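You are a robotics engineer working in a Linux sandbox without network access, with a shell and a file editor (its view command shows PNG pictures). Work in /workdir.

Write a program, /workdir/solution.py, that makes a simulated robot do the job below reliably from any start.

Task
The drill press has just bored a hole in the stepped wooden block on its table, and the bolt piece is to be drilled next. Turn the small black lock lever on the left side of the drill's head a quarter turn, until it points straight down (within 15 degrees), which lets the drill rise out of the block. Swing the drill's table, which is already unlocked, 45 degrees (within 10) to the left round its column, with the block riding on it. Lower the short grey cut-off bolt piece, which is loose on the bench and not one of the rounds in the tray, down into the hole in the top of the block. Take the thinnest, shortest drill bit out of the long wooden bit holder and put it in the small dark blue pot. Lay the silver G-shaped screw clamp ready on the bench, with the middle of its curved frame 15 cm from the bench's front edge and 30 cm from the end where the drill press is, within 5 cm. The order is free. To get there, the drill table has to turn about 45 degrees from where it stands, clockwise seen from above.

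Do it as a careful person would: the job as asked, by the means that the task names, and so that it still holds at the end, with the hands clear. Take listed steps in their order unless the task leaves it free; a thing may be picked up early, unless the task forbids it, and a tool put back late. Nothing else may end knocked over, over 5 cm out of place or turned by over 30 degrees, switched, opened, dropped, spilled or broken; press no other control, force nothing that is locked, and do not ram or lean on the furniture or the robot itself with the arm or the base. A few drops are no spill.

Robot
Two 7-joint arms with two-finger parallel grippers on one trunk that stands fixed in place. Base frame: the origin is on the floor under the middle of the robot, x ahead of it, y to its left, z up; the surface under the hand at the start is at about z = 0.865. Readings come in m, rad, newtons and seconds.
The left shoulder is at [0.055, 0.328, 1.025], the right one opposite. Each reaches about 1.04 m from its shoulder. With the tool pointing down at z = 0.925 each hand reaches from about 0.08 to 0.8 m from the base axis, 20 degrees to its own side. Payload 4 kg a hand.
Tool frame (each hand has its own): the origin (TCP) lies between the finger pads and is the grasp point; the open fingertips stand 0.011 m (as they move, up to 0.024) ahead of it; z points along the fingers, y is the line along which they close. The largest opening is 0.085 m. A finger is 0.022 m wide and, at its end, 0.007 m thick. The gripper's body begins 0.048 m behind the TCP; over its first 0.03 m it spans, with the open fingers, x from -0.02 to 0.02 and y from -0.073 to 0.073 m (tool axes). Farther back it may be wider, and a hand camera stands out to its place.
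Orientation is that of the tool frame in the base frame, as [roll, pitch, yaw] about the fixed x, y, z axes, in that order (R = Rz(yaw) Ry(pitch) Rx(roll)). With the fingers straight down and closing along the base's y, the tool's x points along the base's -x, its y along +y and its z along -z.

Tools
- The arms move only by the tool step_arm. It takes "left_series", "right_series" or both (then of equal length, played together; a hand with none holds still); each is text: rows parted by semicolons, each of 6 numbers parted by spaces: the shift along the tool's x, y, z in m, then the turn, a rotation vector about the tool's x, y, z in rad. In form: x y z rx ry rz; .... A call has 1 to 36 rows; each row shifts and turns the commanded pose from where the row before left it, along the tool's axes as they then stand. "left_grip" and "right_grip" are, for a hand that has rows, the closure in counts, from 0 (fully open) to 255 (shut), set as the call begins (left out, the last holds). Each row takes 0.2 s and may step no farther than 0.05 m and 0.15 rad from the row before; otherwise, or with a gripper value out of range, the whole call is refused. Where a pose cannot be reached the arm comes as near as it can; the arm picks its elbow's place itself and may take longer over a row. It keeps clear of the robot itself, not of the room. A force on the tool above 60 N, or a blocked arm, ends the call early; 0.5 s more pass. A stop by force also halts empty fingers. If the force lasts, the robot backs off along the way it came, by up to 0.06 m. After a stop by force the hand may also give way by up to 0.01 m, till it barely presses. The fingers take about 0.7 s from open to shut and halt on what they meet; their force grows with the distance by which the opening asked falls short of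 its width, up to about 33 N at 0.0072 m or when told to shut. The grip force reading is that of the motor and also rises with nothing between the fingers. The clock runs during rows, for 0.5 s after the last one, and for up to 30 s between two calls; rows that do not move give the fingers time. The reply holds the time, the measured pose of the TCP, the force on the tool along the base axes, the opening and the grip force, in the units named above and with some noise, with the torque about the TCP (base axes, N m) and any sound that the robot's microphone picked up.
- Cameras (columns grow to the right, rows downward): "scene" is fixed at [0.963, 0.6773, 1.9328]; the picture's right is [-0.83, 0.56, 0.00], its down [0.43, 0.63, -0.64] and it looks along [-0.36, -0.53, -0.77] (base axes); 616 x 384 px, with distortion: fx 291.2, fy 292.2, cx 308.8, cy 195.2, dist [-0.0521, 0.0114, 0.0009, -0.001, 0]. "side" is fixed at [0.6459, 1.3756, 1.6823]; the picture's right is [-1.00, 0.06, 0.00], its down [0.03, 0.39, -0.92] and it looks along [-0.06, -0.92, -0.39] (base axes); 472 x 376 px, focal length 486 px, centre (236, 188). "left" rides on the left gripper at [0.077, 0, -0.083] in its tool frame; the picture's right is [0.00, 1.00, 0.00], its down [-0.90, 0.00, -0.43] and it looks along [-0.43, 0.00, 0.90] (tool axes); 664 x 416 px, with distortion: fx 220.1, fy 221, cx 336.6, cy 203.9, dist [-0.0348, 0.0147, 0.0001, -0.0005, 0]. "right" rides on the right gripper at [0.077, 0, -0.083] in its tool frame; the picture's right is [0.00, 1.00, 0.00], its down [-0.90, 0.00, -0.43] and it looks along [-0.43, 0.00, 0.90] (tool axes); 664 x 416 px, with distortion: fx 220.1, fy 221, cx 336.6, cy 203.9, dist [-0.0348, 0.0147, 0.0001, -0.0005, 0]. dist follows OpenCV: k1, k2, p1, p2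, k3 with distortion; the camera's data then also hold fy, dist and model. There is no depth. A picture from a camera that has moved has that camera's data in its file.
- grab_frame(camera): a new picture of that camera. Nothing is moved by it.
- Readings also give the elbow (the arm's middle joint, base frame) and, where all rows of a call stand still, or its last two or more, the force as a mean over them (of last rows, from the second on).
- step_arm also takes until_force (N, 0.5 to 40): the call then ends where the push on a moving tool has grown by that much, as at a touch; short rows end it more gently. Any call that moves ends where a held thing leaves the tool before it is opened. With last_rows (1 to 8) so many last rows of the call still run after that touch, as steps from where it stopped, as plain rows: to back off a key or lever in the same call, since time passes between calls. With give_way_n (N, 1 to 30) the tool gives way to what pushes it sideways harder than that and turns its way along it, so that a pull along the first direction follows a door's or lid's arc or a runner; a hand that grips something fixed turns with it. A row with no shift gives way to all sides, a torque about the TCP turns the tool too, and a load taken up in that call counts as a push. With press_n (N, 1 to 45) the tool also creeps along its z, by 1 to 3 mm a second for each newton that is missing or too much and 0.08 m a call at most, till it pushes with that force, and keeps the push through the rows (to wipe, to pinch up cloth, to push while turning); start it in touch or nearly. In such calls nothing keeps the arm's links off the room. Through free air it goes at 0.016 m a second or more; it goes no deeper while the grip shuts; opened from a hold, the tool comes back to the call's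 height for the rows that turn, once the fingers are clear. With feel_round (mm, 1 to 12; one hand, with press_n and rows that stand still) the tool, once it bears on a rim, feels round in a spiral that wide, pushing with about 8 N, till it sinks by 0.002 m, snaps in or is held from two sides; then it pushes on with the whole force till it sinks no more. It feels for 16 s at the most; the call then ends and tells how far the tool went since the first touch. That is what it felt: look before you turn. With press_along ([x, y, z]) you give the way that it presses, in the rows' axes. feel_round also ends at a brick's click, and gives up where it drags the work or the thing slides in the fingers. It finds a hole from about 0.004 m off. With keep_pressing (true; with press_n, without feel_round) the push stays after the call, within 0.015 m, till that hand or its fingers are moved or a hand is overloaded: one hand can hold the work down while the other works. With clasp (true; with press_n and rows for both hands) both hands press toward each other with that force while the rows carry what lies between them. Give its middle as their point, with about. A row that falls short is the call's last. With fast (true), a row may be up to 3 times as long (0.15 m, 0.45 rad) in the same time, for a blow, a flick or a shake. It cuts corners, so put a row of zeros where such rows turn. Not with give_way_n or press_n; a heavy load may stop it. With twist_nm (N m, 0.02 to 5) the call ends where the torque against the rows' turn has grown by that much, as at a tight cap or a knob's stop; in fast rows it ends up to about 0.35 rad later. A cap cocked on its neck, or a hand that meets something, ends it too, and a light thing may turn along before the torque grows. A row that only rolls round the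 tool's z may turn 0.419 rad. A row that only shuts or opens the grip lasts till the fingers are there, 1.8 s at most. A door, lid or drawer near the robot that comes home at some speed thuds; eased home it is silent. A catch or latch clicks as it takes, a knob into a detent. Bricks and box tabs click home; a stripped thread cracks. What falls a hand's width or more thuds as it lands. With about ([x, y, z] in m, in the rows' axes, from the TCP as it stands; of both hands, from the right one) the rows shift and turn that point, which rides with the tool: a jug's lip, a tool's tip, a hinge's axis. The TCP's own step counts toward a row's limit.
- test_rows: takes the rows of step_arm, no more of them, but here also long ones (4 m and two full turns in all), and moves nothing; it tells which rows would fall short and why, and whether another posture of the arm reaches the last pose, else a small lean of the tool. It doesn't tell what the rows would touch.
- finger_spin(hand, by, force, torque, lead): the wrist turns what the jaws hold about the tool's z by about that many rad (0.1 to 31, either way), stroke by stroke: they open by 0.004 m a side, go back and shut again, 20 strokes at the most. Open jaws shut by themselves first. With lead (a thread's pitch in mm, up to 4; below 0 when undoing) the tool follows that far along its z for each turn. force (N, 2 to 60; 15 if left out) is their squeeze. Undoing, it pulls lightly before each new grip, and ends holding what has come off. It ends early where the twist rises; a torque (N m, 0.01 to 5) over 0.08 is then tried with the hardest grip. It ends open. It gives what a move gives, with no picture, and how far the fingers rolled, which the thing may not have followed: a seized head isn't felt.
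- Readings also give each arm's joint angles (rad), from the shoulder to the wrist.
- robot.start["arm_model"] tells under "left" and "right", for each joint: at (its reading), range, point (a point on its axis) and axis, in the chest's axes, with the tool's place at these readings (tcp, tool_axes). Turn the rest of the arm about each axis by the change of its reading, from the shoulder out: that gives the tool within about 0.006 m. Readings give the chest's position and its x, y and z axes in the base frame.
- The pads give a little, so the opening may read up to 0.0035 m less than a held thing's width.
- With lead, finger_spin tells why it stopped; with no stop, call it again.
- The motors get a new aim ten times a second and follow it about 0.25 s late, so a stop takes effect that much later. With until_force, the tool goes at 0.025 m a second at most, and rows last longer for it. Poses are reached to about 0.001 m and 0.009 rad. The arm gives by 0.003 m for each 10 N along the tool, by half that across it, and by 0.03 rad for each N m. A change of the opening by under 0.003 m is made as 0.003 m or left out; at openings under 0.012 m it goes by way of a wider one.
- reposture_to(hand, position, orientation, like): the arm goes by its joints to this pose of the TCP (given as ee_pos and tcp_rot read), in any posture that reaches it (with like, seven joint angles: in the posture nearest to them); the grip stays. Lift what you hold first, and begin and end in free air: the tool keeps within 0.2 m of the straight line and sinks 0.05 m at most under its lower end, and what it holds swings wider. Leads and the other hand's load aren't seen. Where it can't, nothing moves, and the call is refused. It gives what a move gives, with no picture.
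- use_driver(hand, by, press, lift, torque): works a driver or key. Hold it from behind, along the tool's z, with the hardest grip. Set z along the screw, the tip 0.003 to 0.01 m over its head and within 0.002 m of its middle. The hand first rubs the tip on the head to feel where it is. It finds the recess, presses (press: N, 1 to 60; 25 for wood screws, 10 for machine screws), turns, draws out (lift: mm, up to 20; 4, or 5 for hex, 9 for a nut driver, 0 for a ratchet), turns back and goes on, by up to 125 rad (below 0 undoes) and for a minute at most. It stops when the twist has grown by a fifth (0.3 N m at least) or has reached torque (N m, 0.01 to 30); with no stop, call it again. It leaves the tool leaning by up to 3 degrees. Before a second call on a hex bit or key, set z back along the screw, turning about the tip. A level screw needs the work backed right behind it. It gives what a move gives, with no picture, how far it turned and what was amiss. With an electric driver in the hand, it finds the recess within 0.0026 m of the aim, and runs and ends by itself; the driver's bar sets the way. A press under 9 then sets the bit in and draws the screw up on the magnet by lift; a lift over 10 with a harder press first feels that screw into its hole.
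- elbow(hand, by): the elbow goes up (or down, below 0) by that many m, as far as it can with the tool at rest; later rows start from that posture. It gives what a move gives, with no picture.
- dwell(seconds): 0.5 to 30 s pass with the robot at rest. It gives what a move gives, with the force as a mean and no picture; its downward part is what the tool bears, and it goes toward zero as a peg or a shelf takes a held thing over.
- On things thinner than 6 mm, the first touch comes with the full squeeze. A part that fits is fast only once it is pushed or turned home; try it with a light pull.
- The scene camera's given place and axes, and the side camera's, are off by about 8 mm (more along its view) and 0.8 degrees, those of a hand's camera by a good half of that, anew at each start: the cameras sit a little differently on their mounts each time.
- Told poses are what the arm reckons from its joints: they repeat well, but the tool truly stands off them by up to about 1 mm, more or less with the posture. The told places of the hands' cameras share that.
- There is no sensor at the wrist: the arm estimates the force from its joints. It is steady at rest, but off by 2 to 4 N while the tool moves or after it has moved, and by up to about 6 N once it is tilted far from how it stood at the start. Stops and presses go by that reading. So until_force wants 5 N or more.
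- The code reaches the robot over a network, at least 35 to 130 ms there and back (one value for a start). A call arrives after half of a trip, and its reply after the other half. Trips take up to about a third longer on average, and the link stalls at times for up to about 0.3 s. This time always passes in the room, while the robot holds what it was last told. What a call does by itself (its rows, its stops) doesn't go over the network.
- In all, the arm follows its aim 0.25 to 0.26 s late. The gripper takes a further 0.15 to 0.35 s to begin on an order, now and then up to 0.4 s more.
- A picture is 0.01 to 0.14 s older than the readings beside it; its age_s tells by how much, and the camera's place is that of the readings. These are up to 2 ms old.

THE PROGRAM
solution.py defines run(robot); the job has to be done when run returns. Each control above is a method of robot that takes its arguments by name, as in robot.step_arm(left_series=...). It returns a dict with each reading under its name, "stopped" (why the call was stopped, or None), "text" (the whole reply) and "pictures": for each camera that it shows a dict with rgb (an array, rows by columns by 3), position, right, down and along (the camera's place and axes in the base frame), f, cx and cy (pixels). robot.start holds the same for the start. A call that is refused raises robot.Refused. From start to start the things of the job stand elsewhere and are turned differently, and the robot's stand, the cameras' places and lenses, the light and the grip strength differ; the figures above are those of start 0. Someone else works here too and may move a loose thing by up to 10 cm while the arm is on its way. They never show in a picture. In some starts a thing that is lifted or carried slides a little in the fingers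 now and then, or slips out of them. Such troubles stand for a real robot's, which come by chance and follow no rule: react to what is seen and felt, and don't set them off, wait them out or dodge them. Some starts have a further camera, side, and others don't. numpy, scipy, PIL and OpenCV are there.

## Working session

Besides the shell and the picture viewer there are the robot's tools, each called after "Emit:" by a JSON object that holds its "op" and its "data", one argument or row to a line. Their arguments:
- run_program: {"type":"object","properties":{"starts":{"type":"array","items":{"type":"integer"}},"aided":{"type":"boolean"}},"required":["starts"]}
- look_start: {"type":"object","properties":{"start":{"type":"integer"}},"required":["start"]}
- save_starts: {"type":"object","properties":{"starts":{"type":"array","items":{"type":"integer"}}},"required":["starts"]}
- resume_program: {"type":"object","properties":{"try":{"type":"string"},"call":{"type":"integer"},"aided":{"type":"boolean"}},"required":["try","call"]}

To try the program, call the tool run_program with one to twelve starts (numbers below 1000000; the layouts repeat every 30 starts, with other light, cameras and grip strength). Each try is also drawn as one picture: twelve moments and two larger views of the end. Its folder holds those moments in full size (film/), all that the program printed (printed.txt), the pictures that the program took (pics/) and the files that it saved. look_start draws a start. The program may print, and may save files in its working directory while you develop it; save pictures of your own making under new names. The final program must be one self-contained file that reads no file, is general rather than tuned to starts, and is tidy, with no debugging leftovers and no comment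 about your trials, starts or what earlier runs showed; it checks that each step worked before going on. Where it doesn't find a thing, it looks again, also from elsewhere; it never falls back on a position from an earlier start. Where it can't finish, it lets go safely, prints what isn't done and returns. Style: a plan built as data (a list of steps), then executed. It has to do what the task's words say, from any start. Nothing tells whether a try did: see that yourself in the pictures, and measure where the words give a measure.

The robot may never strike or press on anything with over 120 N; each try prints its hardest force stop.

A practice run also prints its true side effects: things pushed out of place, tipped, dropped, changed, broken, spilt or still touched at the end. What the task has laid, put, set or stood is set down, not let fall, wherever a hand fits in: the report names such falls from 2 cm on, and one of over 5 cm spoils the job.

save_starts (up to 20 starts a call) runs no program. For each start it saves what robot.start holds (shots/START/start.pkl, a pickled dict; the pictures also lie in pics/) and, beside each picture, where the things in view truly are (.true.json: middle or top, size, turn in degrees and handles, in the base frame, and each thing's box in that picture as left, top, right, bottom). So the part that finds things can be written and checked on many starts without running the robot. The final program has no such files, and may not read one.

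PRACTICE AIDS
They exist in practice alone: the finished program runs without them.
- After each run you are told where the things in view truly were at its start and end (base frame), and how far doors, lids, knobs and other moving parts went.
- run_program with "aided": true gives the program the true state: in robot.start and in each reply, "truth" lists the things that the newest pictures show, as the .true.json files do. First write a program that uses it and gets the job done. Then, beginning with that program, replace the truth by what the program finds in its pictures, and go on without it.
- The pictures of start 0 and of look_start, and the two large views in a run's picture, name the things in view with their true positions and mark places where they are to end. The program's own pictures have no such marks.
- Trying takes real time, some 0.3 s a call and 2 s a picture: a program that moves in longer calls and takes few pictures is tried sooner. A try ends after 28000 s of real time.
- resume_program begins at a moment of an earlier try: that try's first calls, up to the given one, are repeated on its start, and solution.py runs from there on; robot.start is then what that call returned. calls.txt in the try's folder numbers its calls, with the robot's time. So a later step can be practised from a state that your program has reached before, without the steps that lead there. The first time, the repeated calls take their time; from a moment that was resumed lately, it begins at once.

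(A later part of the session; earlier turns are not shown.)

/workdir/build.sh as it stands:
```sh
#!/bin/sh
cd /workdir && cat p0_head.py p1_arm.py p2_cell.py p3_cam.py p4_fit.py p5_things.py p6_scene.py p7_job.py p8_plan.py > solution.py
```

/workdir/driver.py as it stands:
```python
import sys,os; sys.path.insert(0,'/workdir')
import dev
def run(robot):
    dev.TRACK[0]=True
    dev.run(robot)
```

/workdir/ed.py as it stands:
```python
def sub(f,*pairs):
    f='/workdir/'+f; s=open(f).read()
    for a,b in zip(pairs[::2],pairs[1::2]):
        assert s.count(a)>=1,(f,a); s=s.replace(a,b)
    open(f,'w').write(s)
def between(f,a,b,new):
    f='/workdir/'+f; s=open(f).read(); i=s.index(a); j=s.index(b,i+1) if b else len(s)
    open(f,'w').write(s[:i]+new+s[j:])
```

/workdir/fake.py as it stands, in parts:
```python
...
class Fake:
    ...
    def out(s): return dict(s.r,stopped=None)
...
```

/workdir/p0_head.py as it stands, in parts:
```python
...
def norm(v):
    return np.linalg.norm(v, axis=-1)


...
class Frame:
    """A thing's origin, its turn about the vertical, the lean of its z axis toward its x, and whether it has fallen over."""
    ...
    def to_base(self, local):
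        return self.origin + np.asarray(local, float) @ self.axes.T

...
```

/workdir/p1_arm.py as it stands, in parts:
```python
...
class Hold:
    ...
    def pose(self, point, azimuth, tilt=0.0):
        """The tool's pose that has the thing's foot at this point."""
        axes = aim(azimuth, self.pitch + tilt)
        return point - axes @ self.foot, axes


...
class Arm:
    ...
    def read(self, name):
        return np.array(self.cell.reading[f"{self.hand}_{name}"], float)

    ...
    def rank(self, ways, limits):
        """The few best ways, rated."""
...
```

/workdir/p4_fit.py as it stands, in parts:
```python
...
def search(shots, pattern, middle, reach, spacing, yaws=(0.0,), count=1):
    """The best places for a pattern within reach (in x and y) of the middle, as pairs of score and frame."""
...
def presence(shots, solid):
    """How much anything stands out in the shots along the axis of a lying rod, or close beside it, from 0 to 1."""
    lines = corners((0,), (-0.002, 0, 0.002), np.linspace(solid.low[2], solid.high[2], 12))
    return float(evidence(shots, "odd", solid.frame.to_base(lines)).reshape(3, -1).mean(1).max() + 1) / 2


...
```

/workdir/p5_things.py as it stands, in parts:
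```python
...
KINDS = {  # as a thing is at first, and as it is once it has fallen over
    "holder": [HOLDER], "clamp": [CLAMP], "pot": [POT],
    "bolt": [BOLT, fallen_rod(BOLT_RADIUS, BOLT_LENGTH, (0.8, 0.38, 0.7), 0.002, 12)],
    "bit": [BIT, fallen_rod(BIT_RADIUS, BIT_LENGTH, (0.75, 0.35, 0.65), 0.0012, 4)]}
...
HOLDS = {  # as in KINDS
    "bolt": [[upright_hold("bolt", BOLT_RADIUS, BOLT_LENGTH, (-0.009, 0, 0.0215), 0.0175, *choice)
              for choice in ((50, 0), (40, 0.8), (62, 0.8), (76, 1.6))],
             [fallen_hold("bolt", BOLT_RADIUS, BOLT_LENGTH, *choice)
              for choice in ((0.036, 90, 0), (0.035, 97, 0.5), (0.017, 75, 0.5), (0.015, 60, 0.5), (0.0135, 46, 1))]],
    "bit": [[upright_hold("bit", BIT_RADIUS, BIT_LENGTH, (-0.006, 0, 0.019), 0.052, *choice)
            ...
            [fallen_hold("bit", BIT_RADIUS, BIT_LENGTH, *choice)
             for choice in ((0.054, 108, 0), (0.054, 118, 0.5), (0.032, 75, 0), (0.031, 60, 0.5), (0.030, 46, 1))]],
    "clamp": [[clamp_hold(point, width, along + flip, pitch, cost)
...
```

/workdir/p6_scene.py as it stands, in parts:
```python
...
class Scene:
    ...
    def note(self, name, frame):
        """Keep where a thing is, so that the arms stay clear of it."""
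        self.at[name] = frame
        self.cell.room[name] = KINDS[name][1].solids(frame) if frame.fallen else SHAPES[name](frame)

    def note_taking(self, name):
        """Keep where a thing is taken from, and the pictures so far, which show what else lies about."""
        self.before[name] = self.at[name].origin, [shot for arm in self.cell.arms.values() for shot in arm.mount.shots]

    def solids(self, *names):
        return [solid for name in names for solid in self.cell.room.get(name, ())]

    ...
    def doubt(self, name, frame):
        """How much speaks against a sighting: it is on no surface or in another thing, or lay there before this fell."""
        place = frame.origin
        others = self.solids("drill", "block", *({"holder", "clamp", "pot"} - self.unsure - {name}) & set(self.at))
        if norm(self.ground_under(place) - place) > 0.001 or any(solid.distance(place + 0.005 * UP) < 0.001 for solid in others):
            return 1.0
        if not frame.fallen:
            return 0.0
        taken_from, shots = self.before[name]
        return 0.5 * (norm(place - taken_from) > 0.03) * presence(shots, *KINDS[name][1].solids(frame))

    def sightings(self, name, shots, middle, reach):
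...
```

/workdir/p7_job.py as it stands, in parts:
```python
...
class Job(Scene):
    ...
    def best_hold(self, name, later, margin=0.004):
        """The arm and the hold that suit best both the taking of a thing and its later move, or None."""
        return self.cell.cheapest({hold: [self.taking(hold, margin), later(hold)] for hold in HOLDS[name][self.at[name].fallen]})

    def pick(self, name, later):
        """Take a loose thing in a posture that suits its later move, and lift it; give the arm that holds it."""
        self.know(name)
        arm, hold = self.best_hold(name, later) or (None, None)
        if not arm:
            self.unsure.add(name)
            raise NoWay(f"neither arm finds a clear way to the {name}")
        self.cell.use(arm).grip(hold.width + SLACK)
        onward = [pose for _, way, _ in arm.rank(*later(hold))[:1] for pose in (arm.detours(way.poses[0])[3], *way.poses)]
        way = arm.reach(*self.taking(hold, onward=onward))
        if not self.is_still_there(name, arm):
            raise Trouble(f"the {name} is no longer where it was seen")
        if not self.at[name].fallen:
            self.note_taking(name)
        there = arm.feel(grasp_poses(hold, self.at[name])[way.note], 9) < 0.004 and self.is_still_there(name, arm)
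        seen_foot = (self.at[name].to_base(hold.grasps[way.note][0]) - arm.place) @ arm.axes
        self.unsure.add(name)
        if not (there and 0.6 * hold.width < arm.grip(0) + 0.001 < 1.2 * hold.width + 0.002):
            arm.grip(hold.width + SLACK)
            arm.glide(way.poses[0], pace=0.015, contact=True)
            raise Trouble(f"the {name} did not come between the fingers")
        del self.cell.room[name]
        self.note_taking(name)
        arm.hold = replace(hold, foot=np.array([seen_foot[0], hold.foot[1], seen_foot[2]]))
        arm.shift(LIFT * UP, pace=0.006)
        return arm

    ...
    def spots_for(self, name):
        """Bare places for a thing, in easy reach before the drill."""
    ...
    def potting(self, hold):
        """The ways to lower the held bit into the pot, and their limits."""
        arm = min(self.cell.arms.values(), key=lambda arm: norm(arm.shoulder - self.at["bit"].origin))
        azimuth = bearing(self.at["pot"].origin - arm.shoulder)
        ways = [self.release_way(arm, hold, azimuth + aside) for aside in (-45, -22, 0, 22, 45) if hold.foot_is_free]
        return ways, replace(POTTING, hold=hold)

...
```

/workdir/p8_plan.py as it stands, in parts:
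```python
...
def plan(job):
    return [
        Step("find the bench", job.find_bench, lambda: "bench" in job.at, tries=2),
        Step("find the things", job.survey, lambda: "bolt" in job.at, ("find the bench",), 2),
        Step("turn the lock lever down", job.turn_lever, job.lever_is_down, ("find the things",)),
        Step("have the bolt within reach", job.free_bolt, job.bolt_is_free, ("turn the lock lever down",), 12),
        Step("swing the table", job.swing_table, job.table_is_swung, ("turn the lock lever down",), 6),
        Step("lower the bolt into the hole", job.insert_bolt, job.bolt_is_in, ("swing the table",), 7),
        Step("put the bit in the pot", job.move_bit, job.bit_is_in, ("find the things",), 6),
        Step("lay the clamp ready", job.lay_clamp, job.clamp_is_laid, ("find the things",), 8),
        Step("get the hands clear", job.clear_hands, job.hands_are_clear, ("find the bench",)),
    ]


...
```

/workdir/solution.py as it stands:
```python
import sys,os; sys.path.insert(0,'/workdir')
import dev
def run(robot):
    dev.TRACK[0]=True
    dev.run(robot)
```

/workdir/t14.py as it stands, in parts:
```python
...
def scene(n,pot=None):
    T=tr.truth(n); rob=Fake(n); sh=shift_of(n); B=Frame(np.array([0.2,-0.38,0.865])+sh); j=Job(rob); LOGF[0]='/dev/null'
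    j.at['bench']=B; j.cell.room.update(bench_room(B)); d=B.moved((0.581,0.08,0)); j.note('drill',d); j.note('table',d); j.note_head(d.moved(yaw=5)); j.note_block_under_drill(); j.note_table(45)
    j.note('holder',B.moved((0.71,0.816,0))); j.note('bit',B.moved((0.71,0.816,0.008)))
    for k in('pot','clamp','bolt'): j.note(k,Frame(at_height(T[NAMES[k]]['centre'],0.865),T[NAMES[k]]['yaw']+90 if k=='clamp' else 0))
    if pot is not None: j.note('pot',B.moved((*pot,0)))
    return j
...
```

View /workdir/v/a.png

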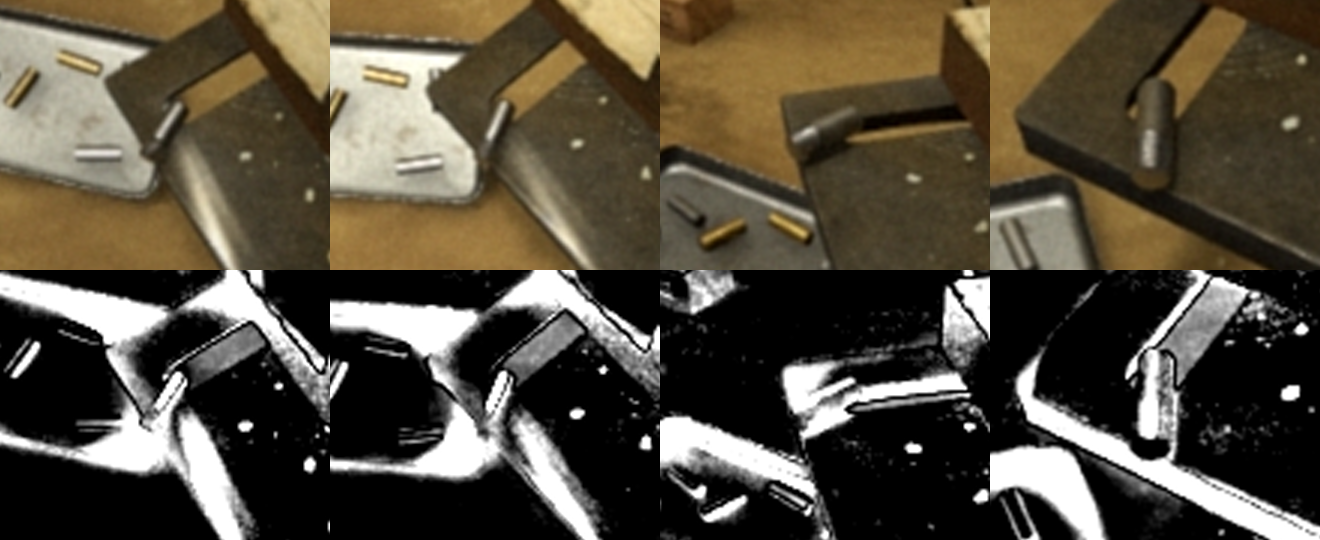

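```bash
cd /workdir && python - <<'EOF'
from ed import *
sub('p5_things.py','((0.054, 108, 0), (0.054, 118, 0.5),','((0.064, 90, 0), (0.057, 97, 1),')
sub('p6_scene.py','''        if not frame.fallen:
            return 0.0
        taken_from, shots = self.before[name]
        return 0.5 * (norm(place - taken_from) > 0.03) * presence(shots, *KINDS[name][1].solids(frame))
''','''        kind = KINDS[name][frame.fallen]
        taken_from, shots = self.before.get(name, (place, ()))
        return 0.5 * presence(shots, *kind.solids(frame)) if isinstance(kind, SmallRod) and norm(place - taken_from) > 0.03 else 0.0
''')
sub('p4_fit.py','along the axis of a lying rod, or close','along the axis of a rod, or close')
sub('p7_job.py','''        if not self.at[name].fallen:
            self.note_taking(name)
''','''        if name not in self.before:
            self.note_taking(name)
''')
sub('p8_plan.py','job.bit_is_in, ("find the things",), 6)','job.bit_is_in, ("find the things",), 10)')
EOF
cat > t32.py <<'EOF'
from t14 import *
for n in map(int,sys.argv[1:]):
    j=scene(n); B=j.at['bench']; out=[]
    for p in ((0.22,0.62),(0.4,0.72),(0.64,0.74)):
        row=''
        for yaw in (0,45,90,135):
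            j.note('bit',Frame(B.to_base((*p,0)),yaw,fallen=True)); r=j.best_hold('bit',j.potting)
            if r: row+=' %s%d'%(r[0].hand[0],r[1].pitch)
            else:
                j.surveys=[]; dv.evidence=lambda shots,l,p:np.ones(p.shape[:-1]); r=j.best_hold('bit',partial(setting,j.spots_for('bit'))); row+=' (%s)'%(r and r[1].pitch)
        out.append(row)
    j.note('bit',Frame(B.to_base((0.22,0.62,0)),0,fallen=True))
    hs=[]
    for h in HOLDS['bit'][1][:2]:
        w,l=j.potting(h); r=j.cell.arms['left'].rank(w,replace(l,alone=True))
        hs.append(r and '%.1f foot %.3f %s'%(r[0][0],(r[0][1].poses[2][0]+r[0][1].poses[2][1]@h.foot)[2]-0.872,azp(r[0][1].poses[2][1])))
    print(n,'|'.join(out),hs,flush=True)
EOF
export OMP_NUM_THREADS=1; (python t32.py 12 9 3 18 > /tmp/a.txt 2>&1 & python t32.py 26 7 2 17 > /tmp/b.txt 2>&1; wait); cat /tmp/a.txt /tmp/b.txt
```

```text
12  l0 l0 l0 l0| l0 l0 l0 l0| (150) (150) (150) (150) ['1.8 foot 0.012 az -13 p 23', '1.8 foot 0.012 az -12 p 23']
9  l0 l0 l0 l0| l0 l0 l0 l0| (150) (150) (150) (150) ['1.9 foot 0.012 az -12 p 23', '1.9 foot 0.012 az 3 p 23']
3  (0) (0) (0) (165)| (0) (0) (0) (165)| (150) (150) (150) (150) [[], []]
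18  l0 l0 l0 l0| l0 l0 l0 l0| (136) (136) (None) (136) ['1.8 foot 0.012 az -20 p 23', '1.8 foot 0.012 az -21 p 23']
26  l7 l7 l7 l7| l7 l7 l7 l7| (150) (150) (150) (150) ['49.9 foot 0.062 az -13 p 31', '32.5 foot 0.045 az 1 p 34']
7  r0 r0 r0 r0| (0) (0) (0) (0)| (150) (150) (150) (150) [[], []]
2  l0 l0 l0 l0| l0 l0 l0 l0| (150) (150) (150) (150) ['2.2 foot 0.012 az 10 p 23', '2.2 foot 0.012 az 10 p 23']
17  l0 l0 l0 r0| l0 l0 l0 l0| (150) (150) (136) (150) ['1.7 foot 0.012 az -74 p 23', '1.7 foot 0.012 az -75 p 23']
```

```bash
cd /workdir && python - <<'EOF'
from ed import *
sub('p5_things.py','''             for choice in ((0.064, 90, 0), (0.057, 97, 1), (0.032, 75, 0), (0.031, 60, 0.5), (0.030, 46, 1))]],''',
'''             for choice in ((0.064, 90, 0), (0.057, 97, 1), (0.054, 112, 6), (0.032, 75, 0), (0.031, 60, 0.5), (0.03, 46, 1))]],''')
sub('driver.py','=True','=False')
EOF
cp driver.py solution.py; python -c "import dev"; cat > rep.py <<'EOF'
import sys,glob,re
for d in sorted(glob.glob(f'/workdir/runs/{sys.argv[1]}*'),key=lambda d:int(d.split('start')[1])):
    try: L=open(d+'/log.txt').read().split('\n')
    except FileNotFoundError: continue
    print('==',d.split('/')[-1],L[-2].split(']')[0]+']')
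    for l in L:
        if re.search('TROUBLE|CRASH|FAILED|REFUSED|left the tool|heard|shows_b.* False|is_over_pot False',l) or re.search('MOVED (pot|clamp|bolt)',l) and len(sys.argv)>2:
            print('   ',re.sub(r' cpu.*|; the commanded pose.*?(?=\{|$)','',l)[:170])
EOF
```

```text
(no output)
```

Emit:
{"op": "run_program", "data": {
  "starts": [60,61,62,63,64,65,66,67,68,70],
  "aided": true
}}

```text
start 60: the program ran to its end; ended at 564 s after 244 calls; force stops 0; side effects: none; picture: runs/021_start60/film.png
truly, at the start (base frame, m): quill lock lever middle [0.61, -0.253, 1.272], turned to 90.0 degrees (shut 0.0, open 90.0); drill table middle [0.676, -0.297, 0.978], turned to 0.0 degrees (shut 0.0, open 60.0); cut-off bolt piece middle [0.656, -0.183, 0.878], turned -9.0 degrees; holding block bore top [0.652, -0.311, 1.009], turned -90.0 degrees; 3 mm drill bit middle [0.91, 0.436, 0.903], turned 30.0 degrees; dip pot middle [0.851, 0.048, 0.89], turned 48.0 degrees; rusty screw clamp middle [0.547, 0.077, 0.877], turned -91.0 degrees; workbench top [0.65, 0.54, 0.865], turned -90.0 degrees; chuck sleeve middle [0.652, -0.311, 1.155], turned to 0.0 degrees (shut -290.0, open 700.0); 9.5 mm drill bit middle [0.652, -0.311, 1.089], turned -90.0 degrees; chuck collar middle [0.652, -0.311, 1.179], turned to -0.0 degrees (shut 0.0, open 360.0); vice screw middle [0.57, 0.369, 0.908], turned to -0.0 degrees (shut -4200.0, open 3540.0); quill middle [0.652, -0.311, 1.256], slid to -0.0 (shut -0.036, open 0.014); split holding block middle [0.652, -0.305, 1.01], turned -90.0 degrees; vice jaw middle [0.57, 0.46, 0.897], slid to -0.0 (shut -0.035, open 0.03); drill vice middle [0.57, 0.447, 0.893], turned -90.0 degrees
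truly, at the end (base frame, m): quill lock lever middle [0.635, -0.251, 1.247], turned to -0.0 degrees (shut 0.0, open 90.0); drill table middle [0.709, -0.223, 0.978], turned to 45.2 degrees (shut 0.0, open 60.0); holding block bore top [0.68, -0.216, 1.009], turned -136.0 degrees; dip pot middle [0.851, 0.048, 0.89], turned 48.0 degrees; rusty screw clamp middle [0.341, -0.084, 0.877], turned -91.0 degrees; workbench top [0.65, 0.54, 0.865], turned -90.0 degrees; pine offcut middle [0.55, 0.69, 0.875], turned -78.0 degrees; vice jaw middle [0.57, 0.46, 0.897], slid to -0.0 (shut -0.035, open 0.03); pine packer middle [0.64, 0.68, 0.881], turned -98.0 degrees; drill vice middle [0.57, 0.447, 0.893], turned -90.0 degrees; vice screw middle [0.57, 0.369, 0.908], turned to -0.0 degrees (shut -4200.0, open 3540.0)
truly, parts that move: quill lock lever turns from 0 (shut) to 90 (open) degrees: 90 at the start, -0 to 90 on the way, -0 at the end; drill table turns from 0 (shut) to 60 (open) degrees: 0 at the start, 0 to 45.2 on the way, 45.2 at the end; chuck sleeve turns from -290 (shut) to 700 (open) degrees: 0 at the start, 0 to 0 on the way, 0 at the end; chuck collar turns from 0 (shut) to 360 (open) degrees: -0 at the start, -0 to -0 on the way, -0 at the end; vice screw turns from -4200 (shut) to 3540 (open) degrees: -0 at the start, -0 to -0 on the way, -0 at the end; quill slides from -36 (shut) to 14 (open) mm: -0 at the start, -36 to -0 on the way, -36 at the end; vice jaw slides from -35 (shut) to 30 (open) mm: -0 at the start, -0 to -0 on the way, -0 at the end; clamp pad slides from -34 (shut) to 58 (open) mm: 0 at the start, 0 to 0 on the way, 0 at the end
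undone []

start 61: the simulator could not run this start; take another

start 62: the program ran to its end; ended at 537 s after 225 calls; force stops 0; side effects: none; picture: runs/021_start62/film.png
truly, at the start (base frame, m): quill lock lever middle [0.61, -0.203, 1.272], turned to 90.0 degrees (shut 0.0, open 90.0); drill table middle [0.676, -0.247, 0.978], turned to 0.0 degrees (shut 0.0, open 60.0); cut-off bolt piece middle [0.277, -0.092, 0.878], turned -39.0 degrees; holding block bore top [0.652, -0.261, 1.009], turned -90.0 degrees; 3 mm drill bit middle [0.91, 0.486, 0.903], turned 30.0 degrees; dip pot middle [1.003, 0.131, 0.89], turned -140.0 degrees; rusty screw clamp middle [0.552, 0.195, 0.877], turned -90.0 degrees; workbench top [0.65, 0.59, 0.865], turned -90.0 degrees; start button middle [0.589, -0.247, 1.289], slid to -0.0 (shut 0.0, open 0.004); chuck sleeve middle [0.652, -0.261, 1.155], turned to 0.0 degrees (shut -290.0, open 700.0); speed dial middle [0.582, -0.267, 1.319], turned to -0.0 degrees (shut 0.0, open 220.0); 9.5 mm drill bit middle [0.652, -0.261, 1.089], turned -90.0 degrees; chuck collar middle [0.652, -0.261, 1.179], turned to -0.0 degrees (shut 0.0, open 360.0); vice screw middle [0.57, 0.419, 0.908], turned to -0.0 degrees (shut -4200.0, open 3540.0); quill middle [0.652, -0.261, 1.256], slid to -0.0 (shut -0.036, open 0.014); split holding block middle [0.652, -0.255, 1.01], turned -90.0 degrees
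truly, at the end (base frame, m): quill lock lever middle [0.635, -0.201, 1.247], turned to -0.0 degrees (shut 0.0, open 90.0); drill table middle [0.708, -0.174, 0.978], turned to 44.8 degrees (shut 0.0, open 60.0); holding block bore top [0.679, -0.167, 1.009], turned -136.0 degrees; dip pot middle [1.003, 0.131, 0.89], turned -140.0 degrees; rusty screw clamp middle [0.34, -0.037, 0.877], turned -90.0 degrees; workbench top [0.65, 0.59, 0.865], turned -90.0 degrees; pine offcut middle [0.55, 0.74, 0.875], turned -78.0 degrees; vice jaw middle [0.57, 0.51, 0.897], slid to -0.0 (shut -0.035, open 0.03); drill vice middle [0.57, 0.497, 0.893], turned -90.0 degrees; vice screw middle [0.57, 0.419, 0.908], turned to -0.0 degrees (shut -4200.0, open 3540.0); pine packer middle [0.64, 0.73, 0.881], turned -98.0 degrees; middle bench drawer middle [0.401, 0.52, 0.743], slid to 0.0 (shut 0.0, open 0.34)
truly, parts that move: quill lock lever turns from 0 (shut) to 90 (open) degrees: 90 at the start, -0 to 90 on the way, -0 at the end; drill table turns from 0 (shut) to 60 (open) degrees: 0 at the start, 0 to 44.8 on the way, 44.8 at the end; start button slides from 0 (shut) to 4 (open) mm: -0 at the start, -0 to -0 on the way, -0 at the end; chuck sleeve turns from -290 (shut) to 700 (open) degrees: 0 at the start, 0 to 0 on the way, 0 at the end; speed dial turns from 0 (shut) to 220 (open) degrees: -0 at the start, -0 to -0 on the way, -0 at the end; chuck collar turns from 0 (shut) to 360 (open) degrees: -0 at the start, -0 to -0 on the way, -0 at the end; vice screw turns from -4200 (shut) to 3540 (open) degrees: -0 at the start, -0 to -0 on the way, -0 at the end; quill slides from -36 (shut) to 14 (open) mm: -0 at the start, -36 to -0 on the way, -36 at the end
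undone []

start 63: the program ran to its end; ended at 476 s after 213 calls; force stops 0; side effects: none; picture: runs/021_start63/film.png
truly, at the start (base frame, m): quill lock lever middle [0.61, -0.303, 1.272], turned to 90.0 degrees (shut 0.0, open 90.0); drill table middle [0.676, -0.347, 0.978], turned to 0.0 degrees (shut 0.0, open 60.0); cut-off bolt piece middle [0.431, -0.237, 0.878], turned -132.0 degrees; holding block bore top [0.652, -0.361, 1.009], turned -90.0 degrees; 3 mm drill bit middle [0.91, 0.386, 0.903], turned 30.0 degrees; dip pot middle [1.015, 0.078, 0.89], turned 41.0 degrees; rusty screw clamp middle [0.552, 0.095, 0.877], turned -90.0 degrees; workbench top [0.65, 0.49, 0.865], turned -90.0 degrees; start button middle [0.589, -0.347, 1.289], slid to -0.0 (shut 0.0, open 0.004); chuck sleeve middle [0.652, -0.361, 1.155], turned to 0.0 degrees (shut -290.0, open 700.0); 9.5 mm drill bit middle [0.652, -0.361, 1.089], turned -90.0 degrees; chuck collar middle [0.652, -0.361, 1.179], turned to -0.0 degrees (shut 0.0, open 360.0); speed dial middle [0.582, -0.367, 1.319], turned to -0.0 degrees (shut 0.0, open 220.0); vice screw middle [0.57, 0.319, 0.908], turned to -0.0 degrees (shut -4200.0, open 3540.0); split holding block middle [0.652, -0.355, 1.01], turned -90.0 degrees; quill middle [0.652, -0.361, 1.256], slid to -0.0 (shut -0.036, open 0.014)
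truly, at the end (base frame, m): quill lock lever middle [0.635, -0.301, 1.247], turned to -0.0 degrees (shut 0.0, open 90.0); drill table middle [0.709, -0.273, 0.978], turned to 45.7 degrees (shut 0.0, open 60.0); holding block bore top [0.684, -0.26, 1.009], turned -136.0 degrees; dip pot middle [1.015, 0.078, 0.89], turned 41.0 degrees; rusty screw clamp middle [0.342, -0.137, 0.877], turned -89.0 degrees; workbench top [0.65, 0.49, 0.865], turned -90.0 degrees; feed handle middle [0.692, -0.443, 1.298], turned to -121.3 degrees (shut -122.0, open 48.0); pine packer middle [0.64, 0.63, 0.881], turned -98.0 degrees; speed dial middle [0.582, -0.367, 1.319], turned to -0.0 degrees (shut 0.0, open 220.0); chuck sleeve middle [0.652, -0.361, 1.191], turned to 0.0 degrees (shut -290.0, open 700.0); chuck collar middle [0.652, -0.361, 1.215], turned to -0.0 degrees (shut 0.0, open 360.0); start button middle [0.589, -0.347, 1.289], slid to -0.0 (shut 0.0, open 0.004); 9.5 mm drill bit middle [0.652, -0.361, 1.125], turned -90.0 degrees; vice jaw middle [0.57, 0.41, 0.897], slid to -0.0 (shut -0.035, open 0.03); quill middle [0.652, -0.361, 1.292], slid to -0.036 (shut -0.036, open 0.014); drill vice middle [0.57, 0.397, 0.893], turned -90.0 degrees
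truly, parts that move: quill lock lever turns from 0 (shut) to 90 (open) degrees: 90 at the start, -0 to 90 on the way, -0 at the end; drill table turns from 0 (shut) to 60 (open) degrees: 0 at the start, 0 to 45.7 on the way, 45.7 at the end; start button slides from 0 (shut) to 4 (open) mm: -0 at the start, -0 to -0 on the way, -0 at the end; chuck sleeve turns from -290 (shut) to 700 (open) degrees: 0 at the start, 0 to 0 on the way, 0 at the end; chuck collar turns from 0 (shut) to 360 (open) degrees: -0 at the start, -0 to -0 on the way, -0 at the end; speed dial turns from 0 (shut) to 220 (open) degrees: -0 at the start, -0 to -0 on the way, -0 at the end; vice screw turns from -4200 (shut) to 3540 (open) degrees: -0 at the start, -0 to -0 on the way, -0 at the end; quill slides from -36 (shut) to 14 (open) mm: -0 at the start, -36 to -0 on the way, -36 at the end
undone []

start 64: the program ran to its end; ended at 1002 s after 454 calls; force stops 0; side effects: none; picture: runs/021_start64/film.png
truly, at the start (base frame, m): quill lock lever middle [0.61, -0.403, 1.272], turned to 90.0 degrees (shut 0.0, open 90.0); drill table middle [0.676, -0.447, 0.978], turned to 0.0 degrees (shut 0.0, open 60.0); cut-off bolt piece middle [0.495, -0.114, 0.878], turned -68.0 degrees; holding block bore top [0.652, -0.461, 1.009], turned -90.0 degrees; dip pot middle [0.98, -0.066, 0.89], turned 177.0 degrees; rusty screw clamp middle [0.552, -0.005, 0.877], turned -90.0 degrees; workbench top [0.65, 0.39, 0.865], turned -90.0 degrees; start button middle [0.589, -0.447, 1.289], slid to -0.0 (shut 0.0, open 0.004); vice jaw middle [0.57, 0.31, 0.897], slid to -0.0 (shut -0.035, open 0.03); chuck sleeve middle [0.652, -0.461, 1.155], turned to 0.0 degrees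 (shut -290.0, open 700.0); 9.5 mm drill bit middle [0.652, -0.461, 1.089], turned -90.0 degrees; stop button middle [0.592, -0.485, 1.289], slid to -0.0 (shut 0.0, open 0.004); chuck collar middle [0.652, -0.461, 1.179], turned to -0.0 degrees (shut 0.0, open 360.0); speed dial middle [0.582, -0.467, 1.319], turned to -0.0 degrees (shut 0.0, open 220.0); vice screw middle [0.57, 0.219, 0.908], turned to -0.0 degrees (shut -4200.0, open 3540.0); drill vice middle [0.57, 0.297, 0.893], turned -90.0 degrees
truly, at the end (base frame, m): quill lock lever middle [0.634, -0.401, 1.247], turned to 1.8 degrees (shut 0.0, open 90.0); drill table middle [0.707, -0.374, 0.978], turned to 44.2 degrees (shut 0.0, open 60.0); cut-off bolt piece middle [0.681, -0.366, 1.023], turned 134.0 degrees; holding block bore top [0.681, -0.366, 1.009], turned -134.0 degrees; dip pot middle [0.98, -0.066, 0.89], turned 177.0 degrees; rusty screw clamp middle [0.341, -0.234, 0.877], turned -89.0 degrees; workbench top [0.65, 0.39, 0.865], turned -90.0 degrees; stop button middle [0.592, -0.485, 1.289], slid to -0.0 (shut 0.0, open 0.004); speed dial middle [0.582, -0.467, 1.319], turned to -0.0 degrees (shut 0.0, open 220.0); start button middle [0.589, -0.447, 1.289], slid to -0.0 (shut 0.0, open 0.004); chuck sleeve middle [0.652, -0.461, 1.191], turned to 0.0 degrees (shut -290.0, open 700.0); chuck collar middle [0.652, -0.461, 1.215], turned to -0.0 degrees (shut 0.0, open 360.0); 9.5 mm drill bit middle [0.652, -0.461, 1.125], turned -90.0 degrees; quill middle [0.652, -0.461, 1.292], slid to -0.036 (shut -0.036, open 0.014); feed handle middle [0.692, -0.543, 1.298], turned to -121.3 degrees (shut -122.0, open 48.0); pine offcut middle [0.55, 0.54, 0.875], turned -78.0 degrees
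truly, parts that move: quill lock lever turns from 0 (shut) to 90 (open) degrees: 90 at the start, 1.8 to 90 on the way, 1.8 at the end; drill table turns from 0 (shut) to 60 (open) degrees: 0 at the start, 0 to 45.5 on the way, 44.2 at the end; start button slides from 0 (shut) to 4 (open) mm: -0 at the start, -0 to -0 on the way, -0 at the end; vice jaw slides from -35 (shut) to 30 (open) mm: -0 at the start, -0 to -0 on the way, -0 at the end; chuck sleeve turns from -290 (shut) to 700 (open) degrees: 0 at the start, 0 to 0 on the way, 0 at the end; stop button slides from 0 (shut) to 4 (open) mm: -0 at the start, -0 to -0 on the way, -0 at the end; chuck collar turns from 0 (shut) to 360 (open) degrees: -0 at the start, -0 to -0 on the way, -0 at the end; speed dial turns from 0 (shut) to 220 (open) degrees: -0 at the start, -0 to -0 on the way, -0 at the end
lower the bolt into the hole: the bolt slipped out of the fingers
put the bit in the pot: the bit is not to be seen
undone []

start 65: the program did not end by itself; ended at 248 s after 114 calls; force stops 0; side effects: bolt piece is still touched; picture: runs/021_start65/film.png
truly, at the start (base frame, m): quill lock lever middle [0.66, -0.353, 1.272], turned to 90.0 degrees (shut 0.0, open 90.0); drill table middle [0.726, -0.397, 0.978], turned to 0.0 degrees (shut 0.0, open 60.0); cut-off bolt piece middle [0.514, -0.117, 0.878], turned -27.0 degrees; holding block bore top [0.702, -0.411, 1.009], turned -90.0 degrees; dip pot middle [0.884, 0.259, 0.89], turned 27.0 degrees; rusty screw clamp middle [0.602, 0.045, 0.877], turned -90.0 degrees; workbench top [0.7, 0.44, 0.865], turned -90.0 degrees; start button middle [0.639, -0.397, 1.289], slid to -0.0 (shut 0.0, open 0.004); speed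 dial middle [0.632, -0.417, 1.319], turned to -0.0 degrees (shut 0.0, open 220.0); chuck sleeve middle [0.702, -0.411, 1.155], turned to 0.0 degrees (shut -290.0, open 700.0); vice screw middle [0.62, 0.269, 0.908], turned to -0.0 degrees (shut -4200.0, open 3540.0); 9.5 mm drill bit middle [0.702, -0.411, 1.089], turned -90.0 degrees; vice jaw middle [0.62, 0.36, 0.897], slid to -0.0 (shut -0.035, open 0.03); chuck collar middle [0.702, -0.411, 1.179], turned to -0.0 degrees (shut 0.0, open 360.0); drill vice middle [0.62, 0.347, 0.893], turned -90.0 degrees; split holding block middle [0.702, -0.405, 1.01], turned -90.0 degrees
truly, at the end (base frame, m): quill lock lever middle [0.685, -0.351, 1.247], turned to -0.0 degrees (shut 0.0, open 90.0); drill table middle [0.759, -0.323, 0.978], turned to 45.4 degrees (shut 0.0, open 60.0); cut-off bolt piece middle [0.732, -0.313, 1.057], turned -111.0 degrees; holding block bore top [0.732, -0.315, 1.009], turned -135.0 degrees; dip pot middle [0.884, 0.259, 0.89], turned 27.0 degrees; rusty screw clamp middle [0.602, 0.045, 0.877], turned -90.0 degrees; workbench top [0.7, 0.44, 0.865], turned -90.0 degrees; split holding block middle [0.737, -0.312, 1.01], turned -135.0 degrees; 9.5 mm drill bit middle [0.702, -0.411, 1.125], turned -90.0 degrees; chuck sleeve middle [0.702, -0.411, 1.191], turned to 0.0 degrees (shut -290.0, open 700.0); chuck collar middle [0.702, -0.411, 1.215], turned to -0.0 degrees (shut 0.0, open 360.0); table collar middle [0.831, -0.4, 0.96], slid to -0.013 (shut 0.0, open 0.13); quill middle [0.702, -0.411, 1.292], slid to -0.036 (shut -0.036, open 0.014); table lock lever middle [0.856, -0.47, 0.962], turned to 0.0 degrees (shut 0.0, open 90.0); start button middle [0.639, -0.397, 1.289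], slid to -0.0 (shut 0.0, open 0.004); aluminium round middle [0.733, -0.177, 0.874], turned 12.0 degrees
truly, parts that move: quill lock lever turns from 0 (shut) to 90 (open) degrees: 90 at the start, -0 to 90 on the way, -0 at the end; drill table turns from 0 (shut) to 60 (open) degrees: 0 at the start, 0 to 45.4 on the way, 45.4 at the end; start button slides from 0 (shut) to 4 (open) mm: -0 at the start, -0 to -0 on the way, -0 at the end; speed dial turns from 0 (shut) to 220 (open) degrees: -0 at the start, -0 to -0 on the way, -0 at the end; chuck sleeve turns from -290 (shut) to 700 (open) degrees: 0 at the start, 0 to 0 on the way, 0 at the end; vice screw turns from -4200 (shut) to 3540 (open) degrees: -0 at the start, -0 to -0 on the way, -0 at the end; vice jaw slides from -35 (shut) to 30 (open) mm: -0 at the start, -0 to -0 on the way, -0 at the end; chuck collar turns from 0 (shut) to 360 (open) degrees: -0 at the start, -0 to -0 on the way, -0 at the end

start 66: the program ran to its end; ended at 1278 s after 592 calls; force stops 0; side effects: none; picture: runs/021_start66/film.png
truly, at the start (base frame, m): quill lock lever middle [0.61, -0.203, 1.272], turned to 90.0 degrees (shut 0.0, open 90.0); drill table middle [0.676, -0.247, 0.978], turned to 0.0 degrees (shut 0.0, open 60.0); cut-off bolt piece middle [0.451, 0.116, 0.878], turned 17.0 degrees; holding block bore top [0.652, -0.261, 1.009], turned -90.0 degrees; dip pot middle [1.034, 0.134, 0.89], turned 57.0 degrees; rusty screw clamp middle [0.552, 0.195, 0.877], turned -90.0 degrees; start button middle [0.589, -0.247, 1.289], slid to -0.0 (shut 0.0, open 0.004); chuck sleeve middle [0.652, -0.261, 1.155], turned to 0.0 degrees (shut -290.0, open 700.0); speed dial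 middle [0.582, -0.267, 1.319], turned to -0.0 degrees (shut 0.0, open 220.0); 9.5 mm drill bit middle [0.652, -0.261, 1.089], turned -90.0 degrees; chuck collar middle [0.652, -0.261, 1.179], turned to -0.0 degrees (shut 0.0, open 360.0); vice screw middle [0.57, 0.419, 0.908], turned to -0.0 degrees (shut -4200.0, open 3540.0); quill middle [0.652, -0.261, 1.256], slid to -0.0 (shut -0.036, open 0.014); split holding block middle [0.652, -0.255, 1.01], turned -90.0 degrees; clamp pad middle [0.515, 0.184, 0.877], slid to 0.0 (shut -0.034, open 0.058); vice jaw middle [0.57, 0.51, 0.897], slid to -0.0 (shut -0.035, open 0.03)
truly, at the end (base frame, m): quill lock lever middle [0.635, -0.201, 1.247], turned to -0.0 degrees (shut 0.0, open 90.0); drill table middle [0.708, -0.173, 0.978], turned to 45.0 degrees (shut 0.0, open 60.0); cut-off bolt piece middle [0.677, -0.153, 1.039], turned 4.0 degrees; holding block bore top [0.679, -0.14, 1.009], turned -124.0 degrees; dip pot middle [1.034, 0.134, 0.89], turned 57.0 degrees; rusty screw clamp middle [0.341, -0.033, 0.877], turned -90.0 degrees; vice jaw middle [0.57, 0.51, 0.897], slid to -0.0 (shut -0.035, open 0.03); drill vice middle [0.57, 0.497, 0.893], turned -90.0 degrees; vice screw middle [0.57, 0.419, 0.908], turned to -0.0 degrees (shut -4200.0, open 3540.0)
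truly, parts that move: quill lock lever turns from 0 (shut) to 90 (open) degrees: 90 at the start, -0 to 90 on the way, -0 at the end; drill table turns from 0 (shut) to 60 (open) degrees: 0 at the start, 0 to 45 on the way, 45 at the end; start button slides from 0 (shut) to 4 (open) mm: -0 at the start, -0 to -0 on the way, -0 at the end; chuck sleeve turns from -290 (shut) to 700 (open) degrees: 0 at the start, 0 to 0 on the way, 0 at the end; speed dial turns from 0 (shut) to 220 (open) degrees: -0 at the start, -0 to -0 on the way, -0 at the end; chuck collar turns from 0 (shut) to 360 (open) degrees: -0 at the start, -0 to -0 on the way, -0 at the end; vice screw turns from -4200 (shut) to 3540 (open) degrees: -0 at the start, -0 to -0 on the way, -0 at the end; quill slides from -36 (shut) to 14 (open) mm: -0 at the start, -36 to -0 on the way, -36 at the end
lower the bolt into the hole: the bolt is not to be seen
have the bolt within reach: neither arm finds a clear way
have the bolt within reach: neither arm finds a clear way
have the bolt within reach: neither arm finds a clear way
undone []

start 67: the program ran to its end; ended at 517 s after 221 calls; force stops 0; side effects: none; picture: runs/021_start67/film.png
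truly, at the start (base frame, m): quill lock lever middle [0.61, -0.303, 1.272], turned to 90.0 degrees (shut 0.0, open 90.0); drill table middle [0.676, -0.347, 0.978], turned to 0.0 degrees (shut 0.0, open 60.0); cut-off bolt piece middle [0.455, 0.069, 0.878], turned 97.0 degrees; holding block bore top [0.652, -0.361, 1.009], turned -90.0 degrees; 3 mm drill bit middle [0.91, 0.386, 0.903], turned 30.0 degrees; dip pot middle [0.998, 0.081, 0.89], turned -57.0 degrees; rusty screw clamp middle [0.552, 0.095, 0.877], turned -90.0 degrees; workbench top [0.65, 0.49, 0.865], turned -90.0 degrees; start button middle [0.589, -0.347, 1.289], slid to -0.0 (shut 0.0, open 0.004); chuck sleeve middle [0.652, -0.361, 1.155], turned to 0.0 degrees (shut -290.0, open 700.0); 9.5 mm drill bit middle [0.652, -0.361, 1.089], turned -90.0 degrees; chuck collar middle [0.652, -0.361, 1.179], turned to -0.0 degrees (shut 0.0, open 360.0); speed dial middle [0.582, -0.367, 1.319], turned to -0.0 degrees (shut 0.0, open 220.0); vice screw middle [0.57, 0.319, 0.908], turned to -0.0 degrees (shut -4200.0, open 3540.0); split holding block middle [0.652, -0.355, 1.01], turned -90.0 degrees; quill middle [0.652, -0.361, 1.256], slid to -0.0 (shut -0.036, open 0.014)
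truly, at the end (base frame, m): quill lock lever middle [0.635, -0.301, 1.247], turned to -0.0 degrees (shut 0.0, open 90.0); drill table middle [0.71, -0.272, 0.978], turned to 45.9 degrees (shut 0.0, open 60.0); holding block bore top [0.678, -0.264, 1.009], turned -137.0 degrees; dip pot middle [0.998, 0.081, 0.89], turned -57.0 degrees; rusty screw clamp middle [0.341, -0.133, 0.877], turned -90.0 degrees; workbench top [0.65, 0.49, 0.865], turned -90.0 degrees; speed dial middle [0.582, -0.367, 1.319], turned to -0.0 degrees (shut 0.0, open 220.0); start button middle [0.589, -0.347, 1.289], slid to -0.0 (shut 0.0, open 0.004); feed handle middle [0.692, -0.443, 1.298], turned to -121.3 degrees (shut -122.0, open 48.0); chuck sleeve middle [0.652, -0.361, 1.191], turned to 0.0 degrees (shut -290.0, open 700.0); chuck collar middle [0.652, -0.361, 1.215], turned to -0.0 degrees (shut 0.0, open 360.0); 9.5 mm drill bit middle [0.652, -0.361, 1.125], turned -90.0 degrees; quill middle [0.652, -0.361, 1.292], slid to -0.036 (shut -0.036, open 0.014); vice jaw middle [0.57, 0.41, 0.897], slid to -0.0 (shut -0.035, open 0.03); drill vice middle [0.57, 0.397, 0.893], turned -90.0 degrees
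truly, parts that move: quill lock lever turns from 0 (shut) to 90 (open) degrees: 90 at the start, -0 to 90 on the way, -0 at the end; drill table turns from 0 (shut) to 60 (open) degrees: 0 at the start, 0 to 45.9 on the way, 45.9 at the end; start button slides from 0 (shut) to 4 (open) mm: -0 at the start, -0 to -0 on the way, -0 at the end; chuck sleeve turns from -290 (shut) to 700 (open) degrees: 0 at the start, 0 to 0 on the way, 0 at the end; chuck collar turns from 0 (shut) to 360 (open) degrees: -0 at the start, -0 to -0 on the way, -0 at the end; speed dial turns from 0 (shut) to 220 (open) degrees: -0 at the start, -0 to -0 on the way, -0 at the end; vice screw turns from -4200 (shut) to 3540 (open) degrees: -0 at the start, -0 to -0 on the way, -0 at the end; quill slides from -36 (shut) to 14 (open) mm: -0 at the start, -36 to -0 on the way, -36 at the end
undone []

start 68: the simulator could not run this start; take another

start 70: the program did not end by itself; ended at 191 s after 93 calls; force stops 0; side effects: none; picture: runs/021_start70/film.png
truly, at the start (base frame, m): quill lock lever middle [0.61, -0.103, 1.272], turned to 90.0 degrees (shut 0.0, open 90.0); drill table middle [0.676, -0.147, 0.978], turned to 0.0 degrees (shut 0.0, open 60.0); cut-off bolt piece middle [0.395, 0.069, 0.878], turned -165.0 degrees; holding block bore top [0.652, -0.161, 1.009], turned -90.0 degrees; 3 mm drill bit middle [0.91, 0.586, 0.903], turned 30.0 degrees; dip pot middle [1.056, 0.251, 0.89], turned 17.0 degrees; rusty screw clamp middle [0.552, 0.295, 0.877], turned -90.0 degrees; workbench top [0.65, 0.69, 0.865], turned -90.0 degrees; clamp pad middle [0.515, 0.284, 0.877], slid to 0.0 (shut -0.034, open 0.058); clamp screw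 middle [0.515, 0.189, 0.878], turned to -0.0 degrees (shut -6120.0, open 10440.0); speed dial middle [0.582, -0.167, 1.319], turned to -0.0 degrees (shut 0.0, open 220.0); chuck sleeve middle [0.652, -0.161, 1.155], turned to 0.0 degrees (shut -290.0, open 700.0); 9.5 mm drill bit middle [0.652, -0.161, 1.089], turned -90.0 degrees; chuck collar middle [0.652, -0.161, 1.179], turned to -0.0 degrees (shut 0.0, open 360.0); vice screw middle [0.57, 0.519, 0.908], turned to -0.0 degrees (shut -4200.0, open 3540.0); quill middle [0.652, -0.161, 1.256], slid to -0.0 (shut -0.036, open 0.014)
truly, at the end (base frame, m): quill lock lever middle [0.635, -0.101, 1.247], turned to -0.0 degrees (shut 0.0, open 90.0); drill table middle [0.708, -0.074, 0.978], turned to 44.6 degrees (shut 0.0, open 60.0); cut-off bolt piece middle [0.395, 0.069, 0.878], turned -165.0 degrees; holding block bore top [0.681, -0.067, 1.009], turned -135.0 degrees; 3 mm drill bit middle [0.91, 0.586, 0.903], turned 30.0 degrees; dip pot middle [1.056, 0.251, 0.89], turned 17.0 degrees; rusty screw clamp middle [0.552, 0.295, 0.877], turned -90.0 degrees; workbench top [0.65, 0.69, 0.865], turned -90.0 degrees; split holding block middle [0.685, -0.063, 1.01], turned -135.0 degrees; 9.5 mm drill bit middle [0.652, -0.161, 1.125], turned -90.0 degrees; second chuck jaw middle [0.656, -0.155, 1.176], slid to 0.0 (shut -0.002, open 0.004); third chuck jaw middle [0.644, -0.16, 1.176], slid to 0.0 (shut -0.002, open 0.004); chuck sleeve middle [0.652, -0.161, 1.191], turned to 0.0 degrees (shut -290.0, open 700.0); chuck collar middle [0.652, -0.161, 1.215], turned to -0.0 degrees (shut 0.0, open 360.0); aluminium round middle [0.683, 0.073, 0.874], turned 12.0 degrees; quill middle [0.652, -0.161, 1.292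], slid to -0.036 (shut -0.036, open 0.014)
truly, parts that move: quill lock lever turns from 0 (shut) to 90 (open) degrees: 90 at the start, -0 to 90 on the way, -0 at the end; drill table turns from 0 (shut) to 60 (open) degrees: 0 at the start, 0 to 44.6 on the way, 44.6 at the end; clamp pad slides from -34 (shut) to 58 (open) mm: 0 at the start, 0 to 0 on the way, 0 at the end; clamp screw turns from -6120 (shut) to 10440 (open) degrees: -0 at the start, -0 to -0 on the way, -0 at the end; speed dial turns from 0 (shut) to 220 (open) degrees: -0 at the start, -0 to -0 on the way, -0 at the end; chuck sleeve turns from -290 (shut) to 700 (open) degrees: 0 at the start, 0 to 0 on the way, 0 at the end; chuck collar turns from 0 (shut) to 360 (open) degrees: -0 at the start, -0 to -0 on the way, -0 at the end; vice screw turns from -4200 (shut) to 3540 (open) degrees: -0 at the start, -0 to -0 on the way, -0 at the end
```

```bash
cd /workdir; python rep.py 021; for s in 61 65 68 70; do echo "-- $s"; ls -la --time-style=full-iso runs/021_start$s | awk 'NR>3{print $5,substr($7,1,8),$9}' | paste -s; tail -2 runs/021_start$s/printed.txt; tail -1 runs/021_start$s/log.txt | cut -c1-120; done; dmesg 2>/dev/null | tail -5; free -m
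```

```text
== 021_start60 [244 564s]
== 021_start61 [122 290s]
== 021_start62 [225 537s]
== 021_start63 [213 476s]
    [155 360s] step l [0.8272 0.3863 1.0131] F [ 0.3  1.1 -1.5] w 0.0027 f31  stopped in row 3 (left hand): the held thing left the tool{'stopped in row 3 (left hand)': 'the 
    [157 364s] step l [0.7405 0.2675 1.0636] F [-0.8  0.4 -2.4] w 0.0027 f31  stopped in row 4 (left hand): the held thing left the tool{'stopped in row 4 (left hand)': 'the 
== 021_start64 [454 1002s]
    [134 330s] step r [ 0.6223 -0.3234  1.0623] F [ 1.1 -0.8  0. ] w 0.0000 f23  stopped in row 6 (right hand): the held thing left the tool{'heard': 'thud', 'stopped in row 
    [134 330s] TROUBLE the bolt slipped out of the fingers
    [308 728s]   shows_bit False
    [316 738s]   shows_bit False
    [408 913s] TROUBLE the bit is not to be seen
== 021_start65 [113 240s]
== 021_start66 [592 1278s]
    [136 367s]   shows_bolt False
    [211 519s] TROUBLE the bolt is not to be seen
    [219 536s]   shows_bolt False
    [298 698s] TROUBLE neither arm finds a clear way
    [306 715s]   shows_bolt False
    [384 874s] TROUBLE neither arm finds a clear way
    [395 902s]   shows_bolt False
    [469 1048s] TROUBLE neither arm finds a clear way
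    [536 1170s] step l [0.835  0.4722 0.9887] F [-0.8 -0.8  2. ] w 0.0029 f28  stopped in row 3 (left hand): the held thing left the tool{'stopped in row 3 (left hand)': 'the
== 021_start67 [221 517s]
    [161 395s] step l [0.9243 0.1783 1.0862] F [ 0.3 -0.8 -1.1] w 0.0027 f18  stopped in row 7 (left hand): the held thing left the tool{'stopped in row 7 (left hand)': 'the 
== 021_start68 [130 282s]
== 021_start70 [91 190s]
-- 61
12288 13:17:28 .link	15899 13:17:22 log.txt	4096 13:17:28 pics	0 12:59:37 printed.txt	16693854 13:16:23 shots.pkl	114 12:59:37 solution.py
[122 290s] step r [ 0.6433 -0.2309  1.108 ] F [-1.9  2.  -2.4] w 0.0851 f0 {'right_grip': 0}  
-- 65
2226 00:00:00 calls.txt	4096 13:16:09 film	1623824 00:00:00 film.png	13940 13:09:41 log.txt	4096 13:09:36 pics	0 12:58:45 printed.txt	16692706 13:09:41 shots.pkl	114 12:58:44 solution.py
[113 240s]   note block [ 0.7329 -0.3144  1.033 ] -45.3  err [0.9 0.6] true [ 0.732 -0.315  1.009] yaw -135.0 tilt None 
-- 68
12288 13:17:28 .link	17131 13:17:23 log.txt	4096 13:17:28 pics	0 12:58:46 printed.txt	18363094 13:17:07 shots.pkl	114 12:58:45 solution.py
[130 282s]   reach l 112 ways az 0 p 48 cost 0.0 q [ 0.4  0.7 -0.4  1.3  1.   0.8 -1.2] cpu0.1
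-- 70
1785 00:00:00 calls.txt	4096 13:08:58 film	1513424 00:00:00 film.png	10554 13:04:38 log.txt	4096 13:08:26 pics	0 12:58:45 printed.txt	12520002 13:03:12 shots.pkl	114 12:58:45 solution.py
[91 190s]   reach l 112 ways az -42 p 30 cost 0.0 q [ 0.5  0.2  0.1  1.9 -1.6  0.3  1.8] cpu0.2
               total        used        free      shared  buff/cache   available
Mem:            3984         288        3784          13          72        3696
Swap:              0           0           0
```

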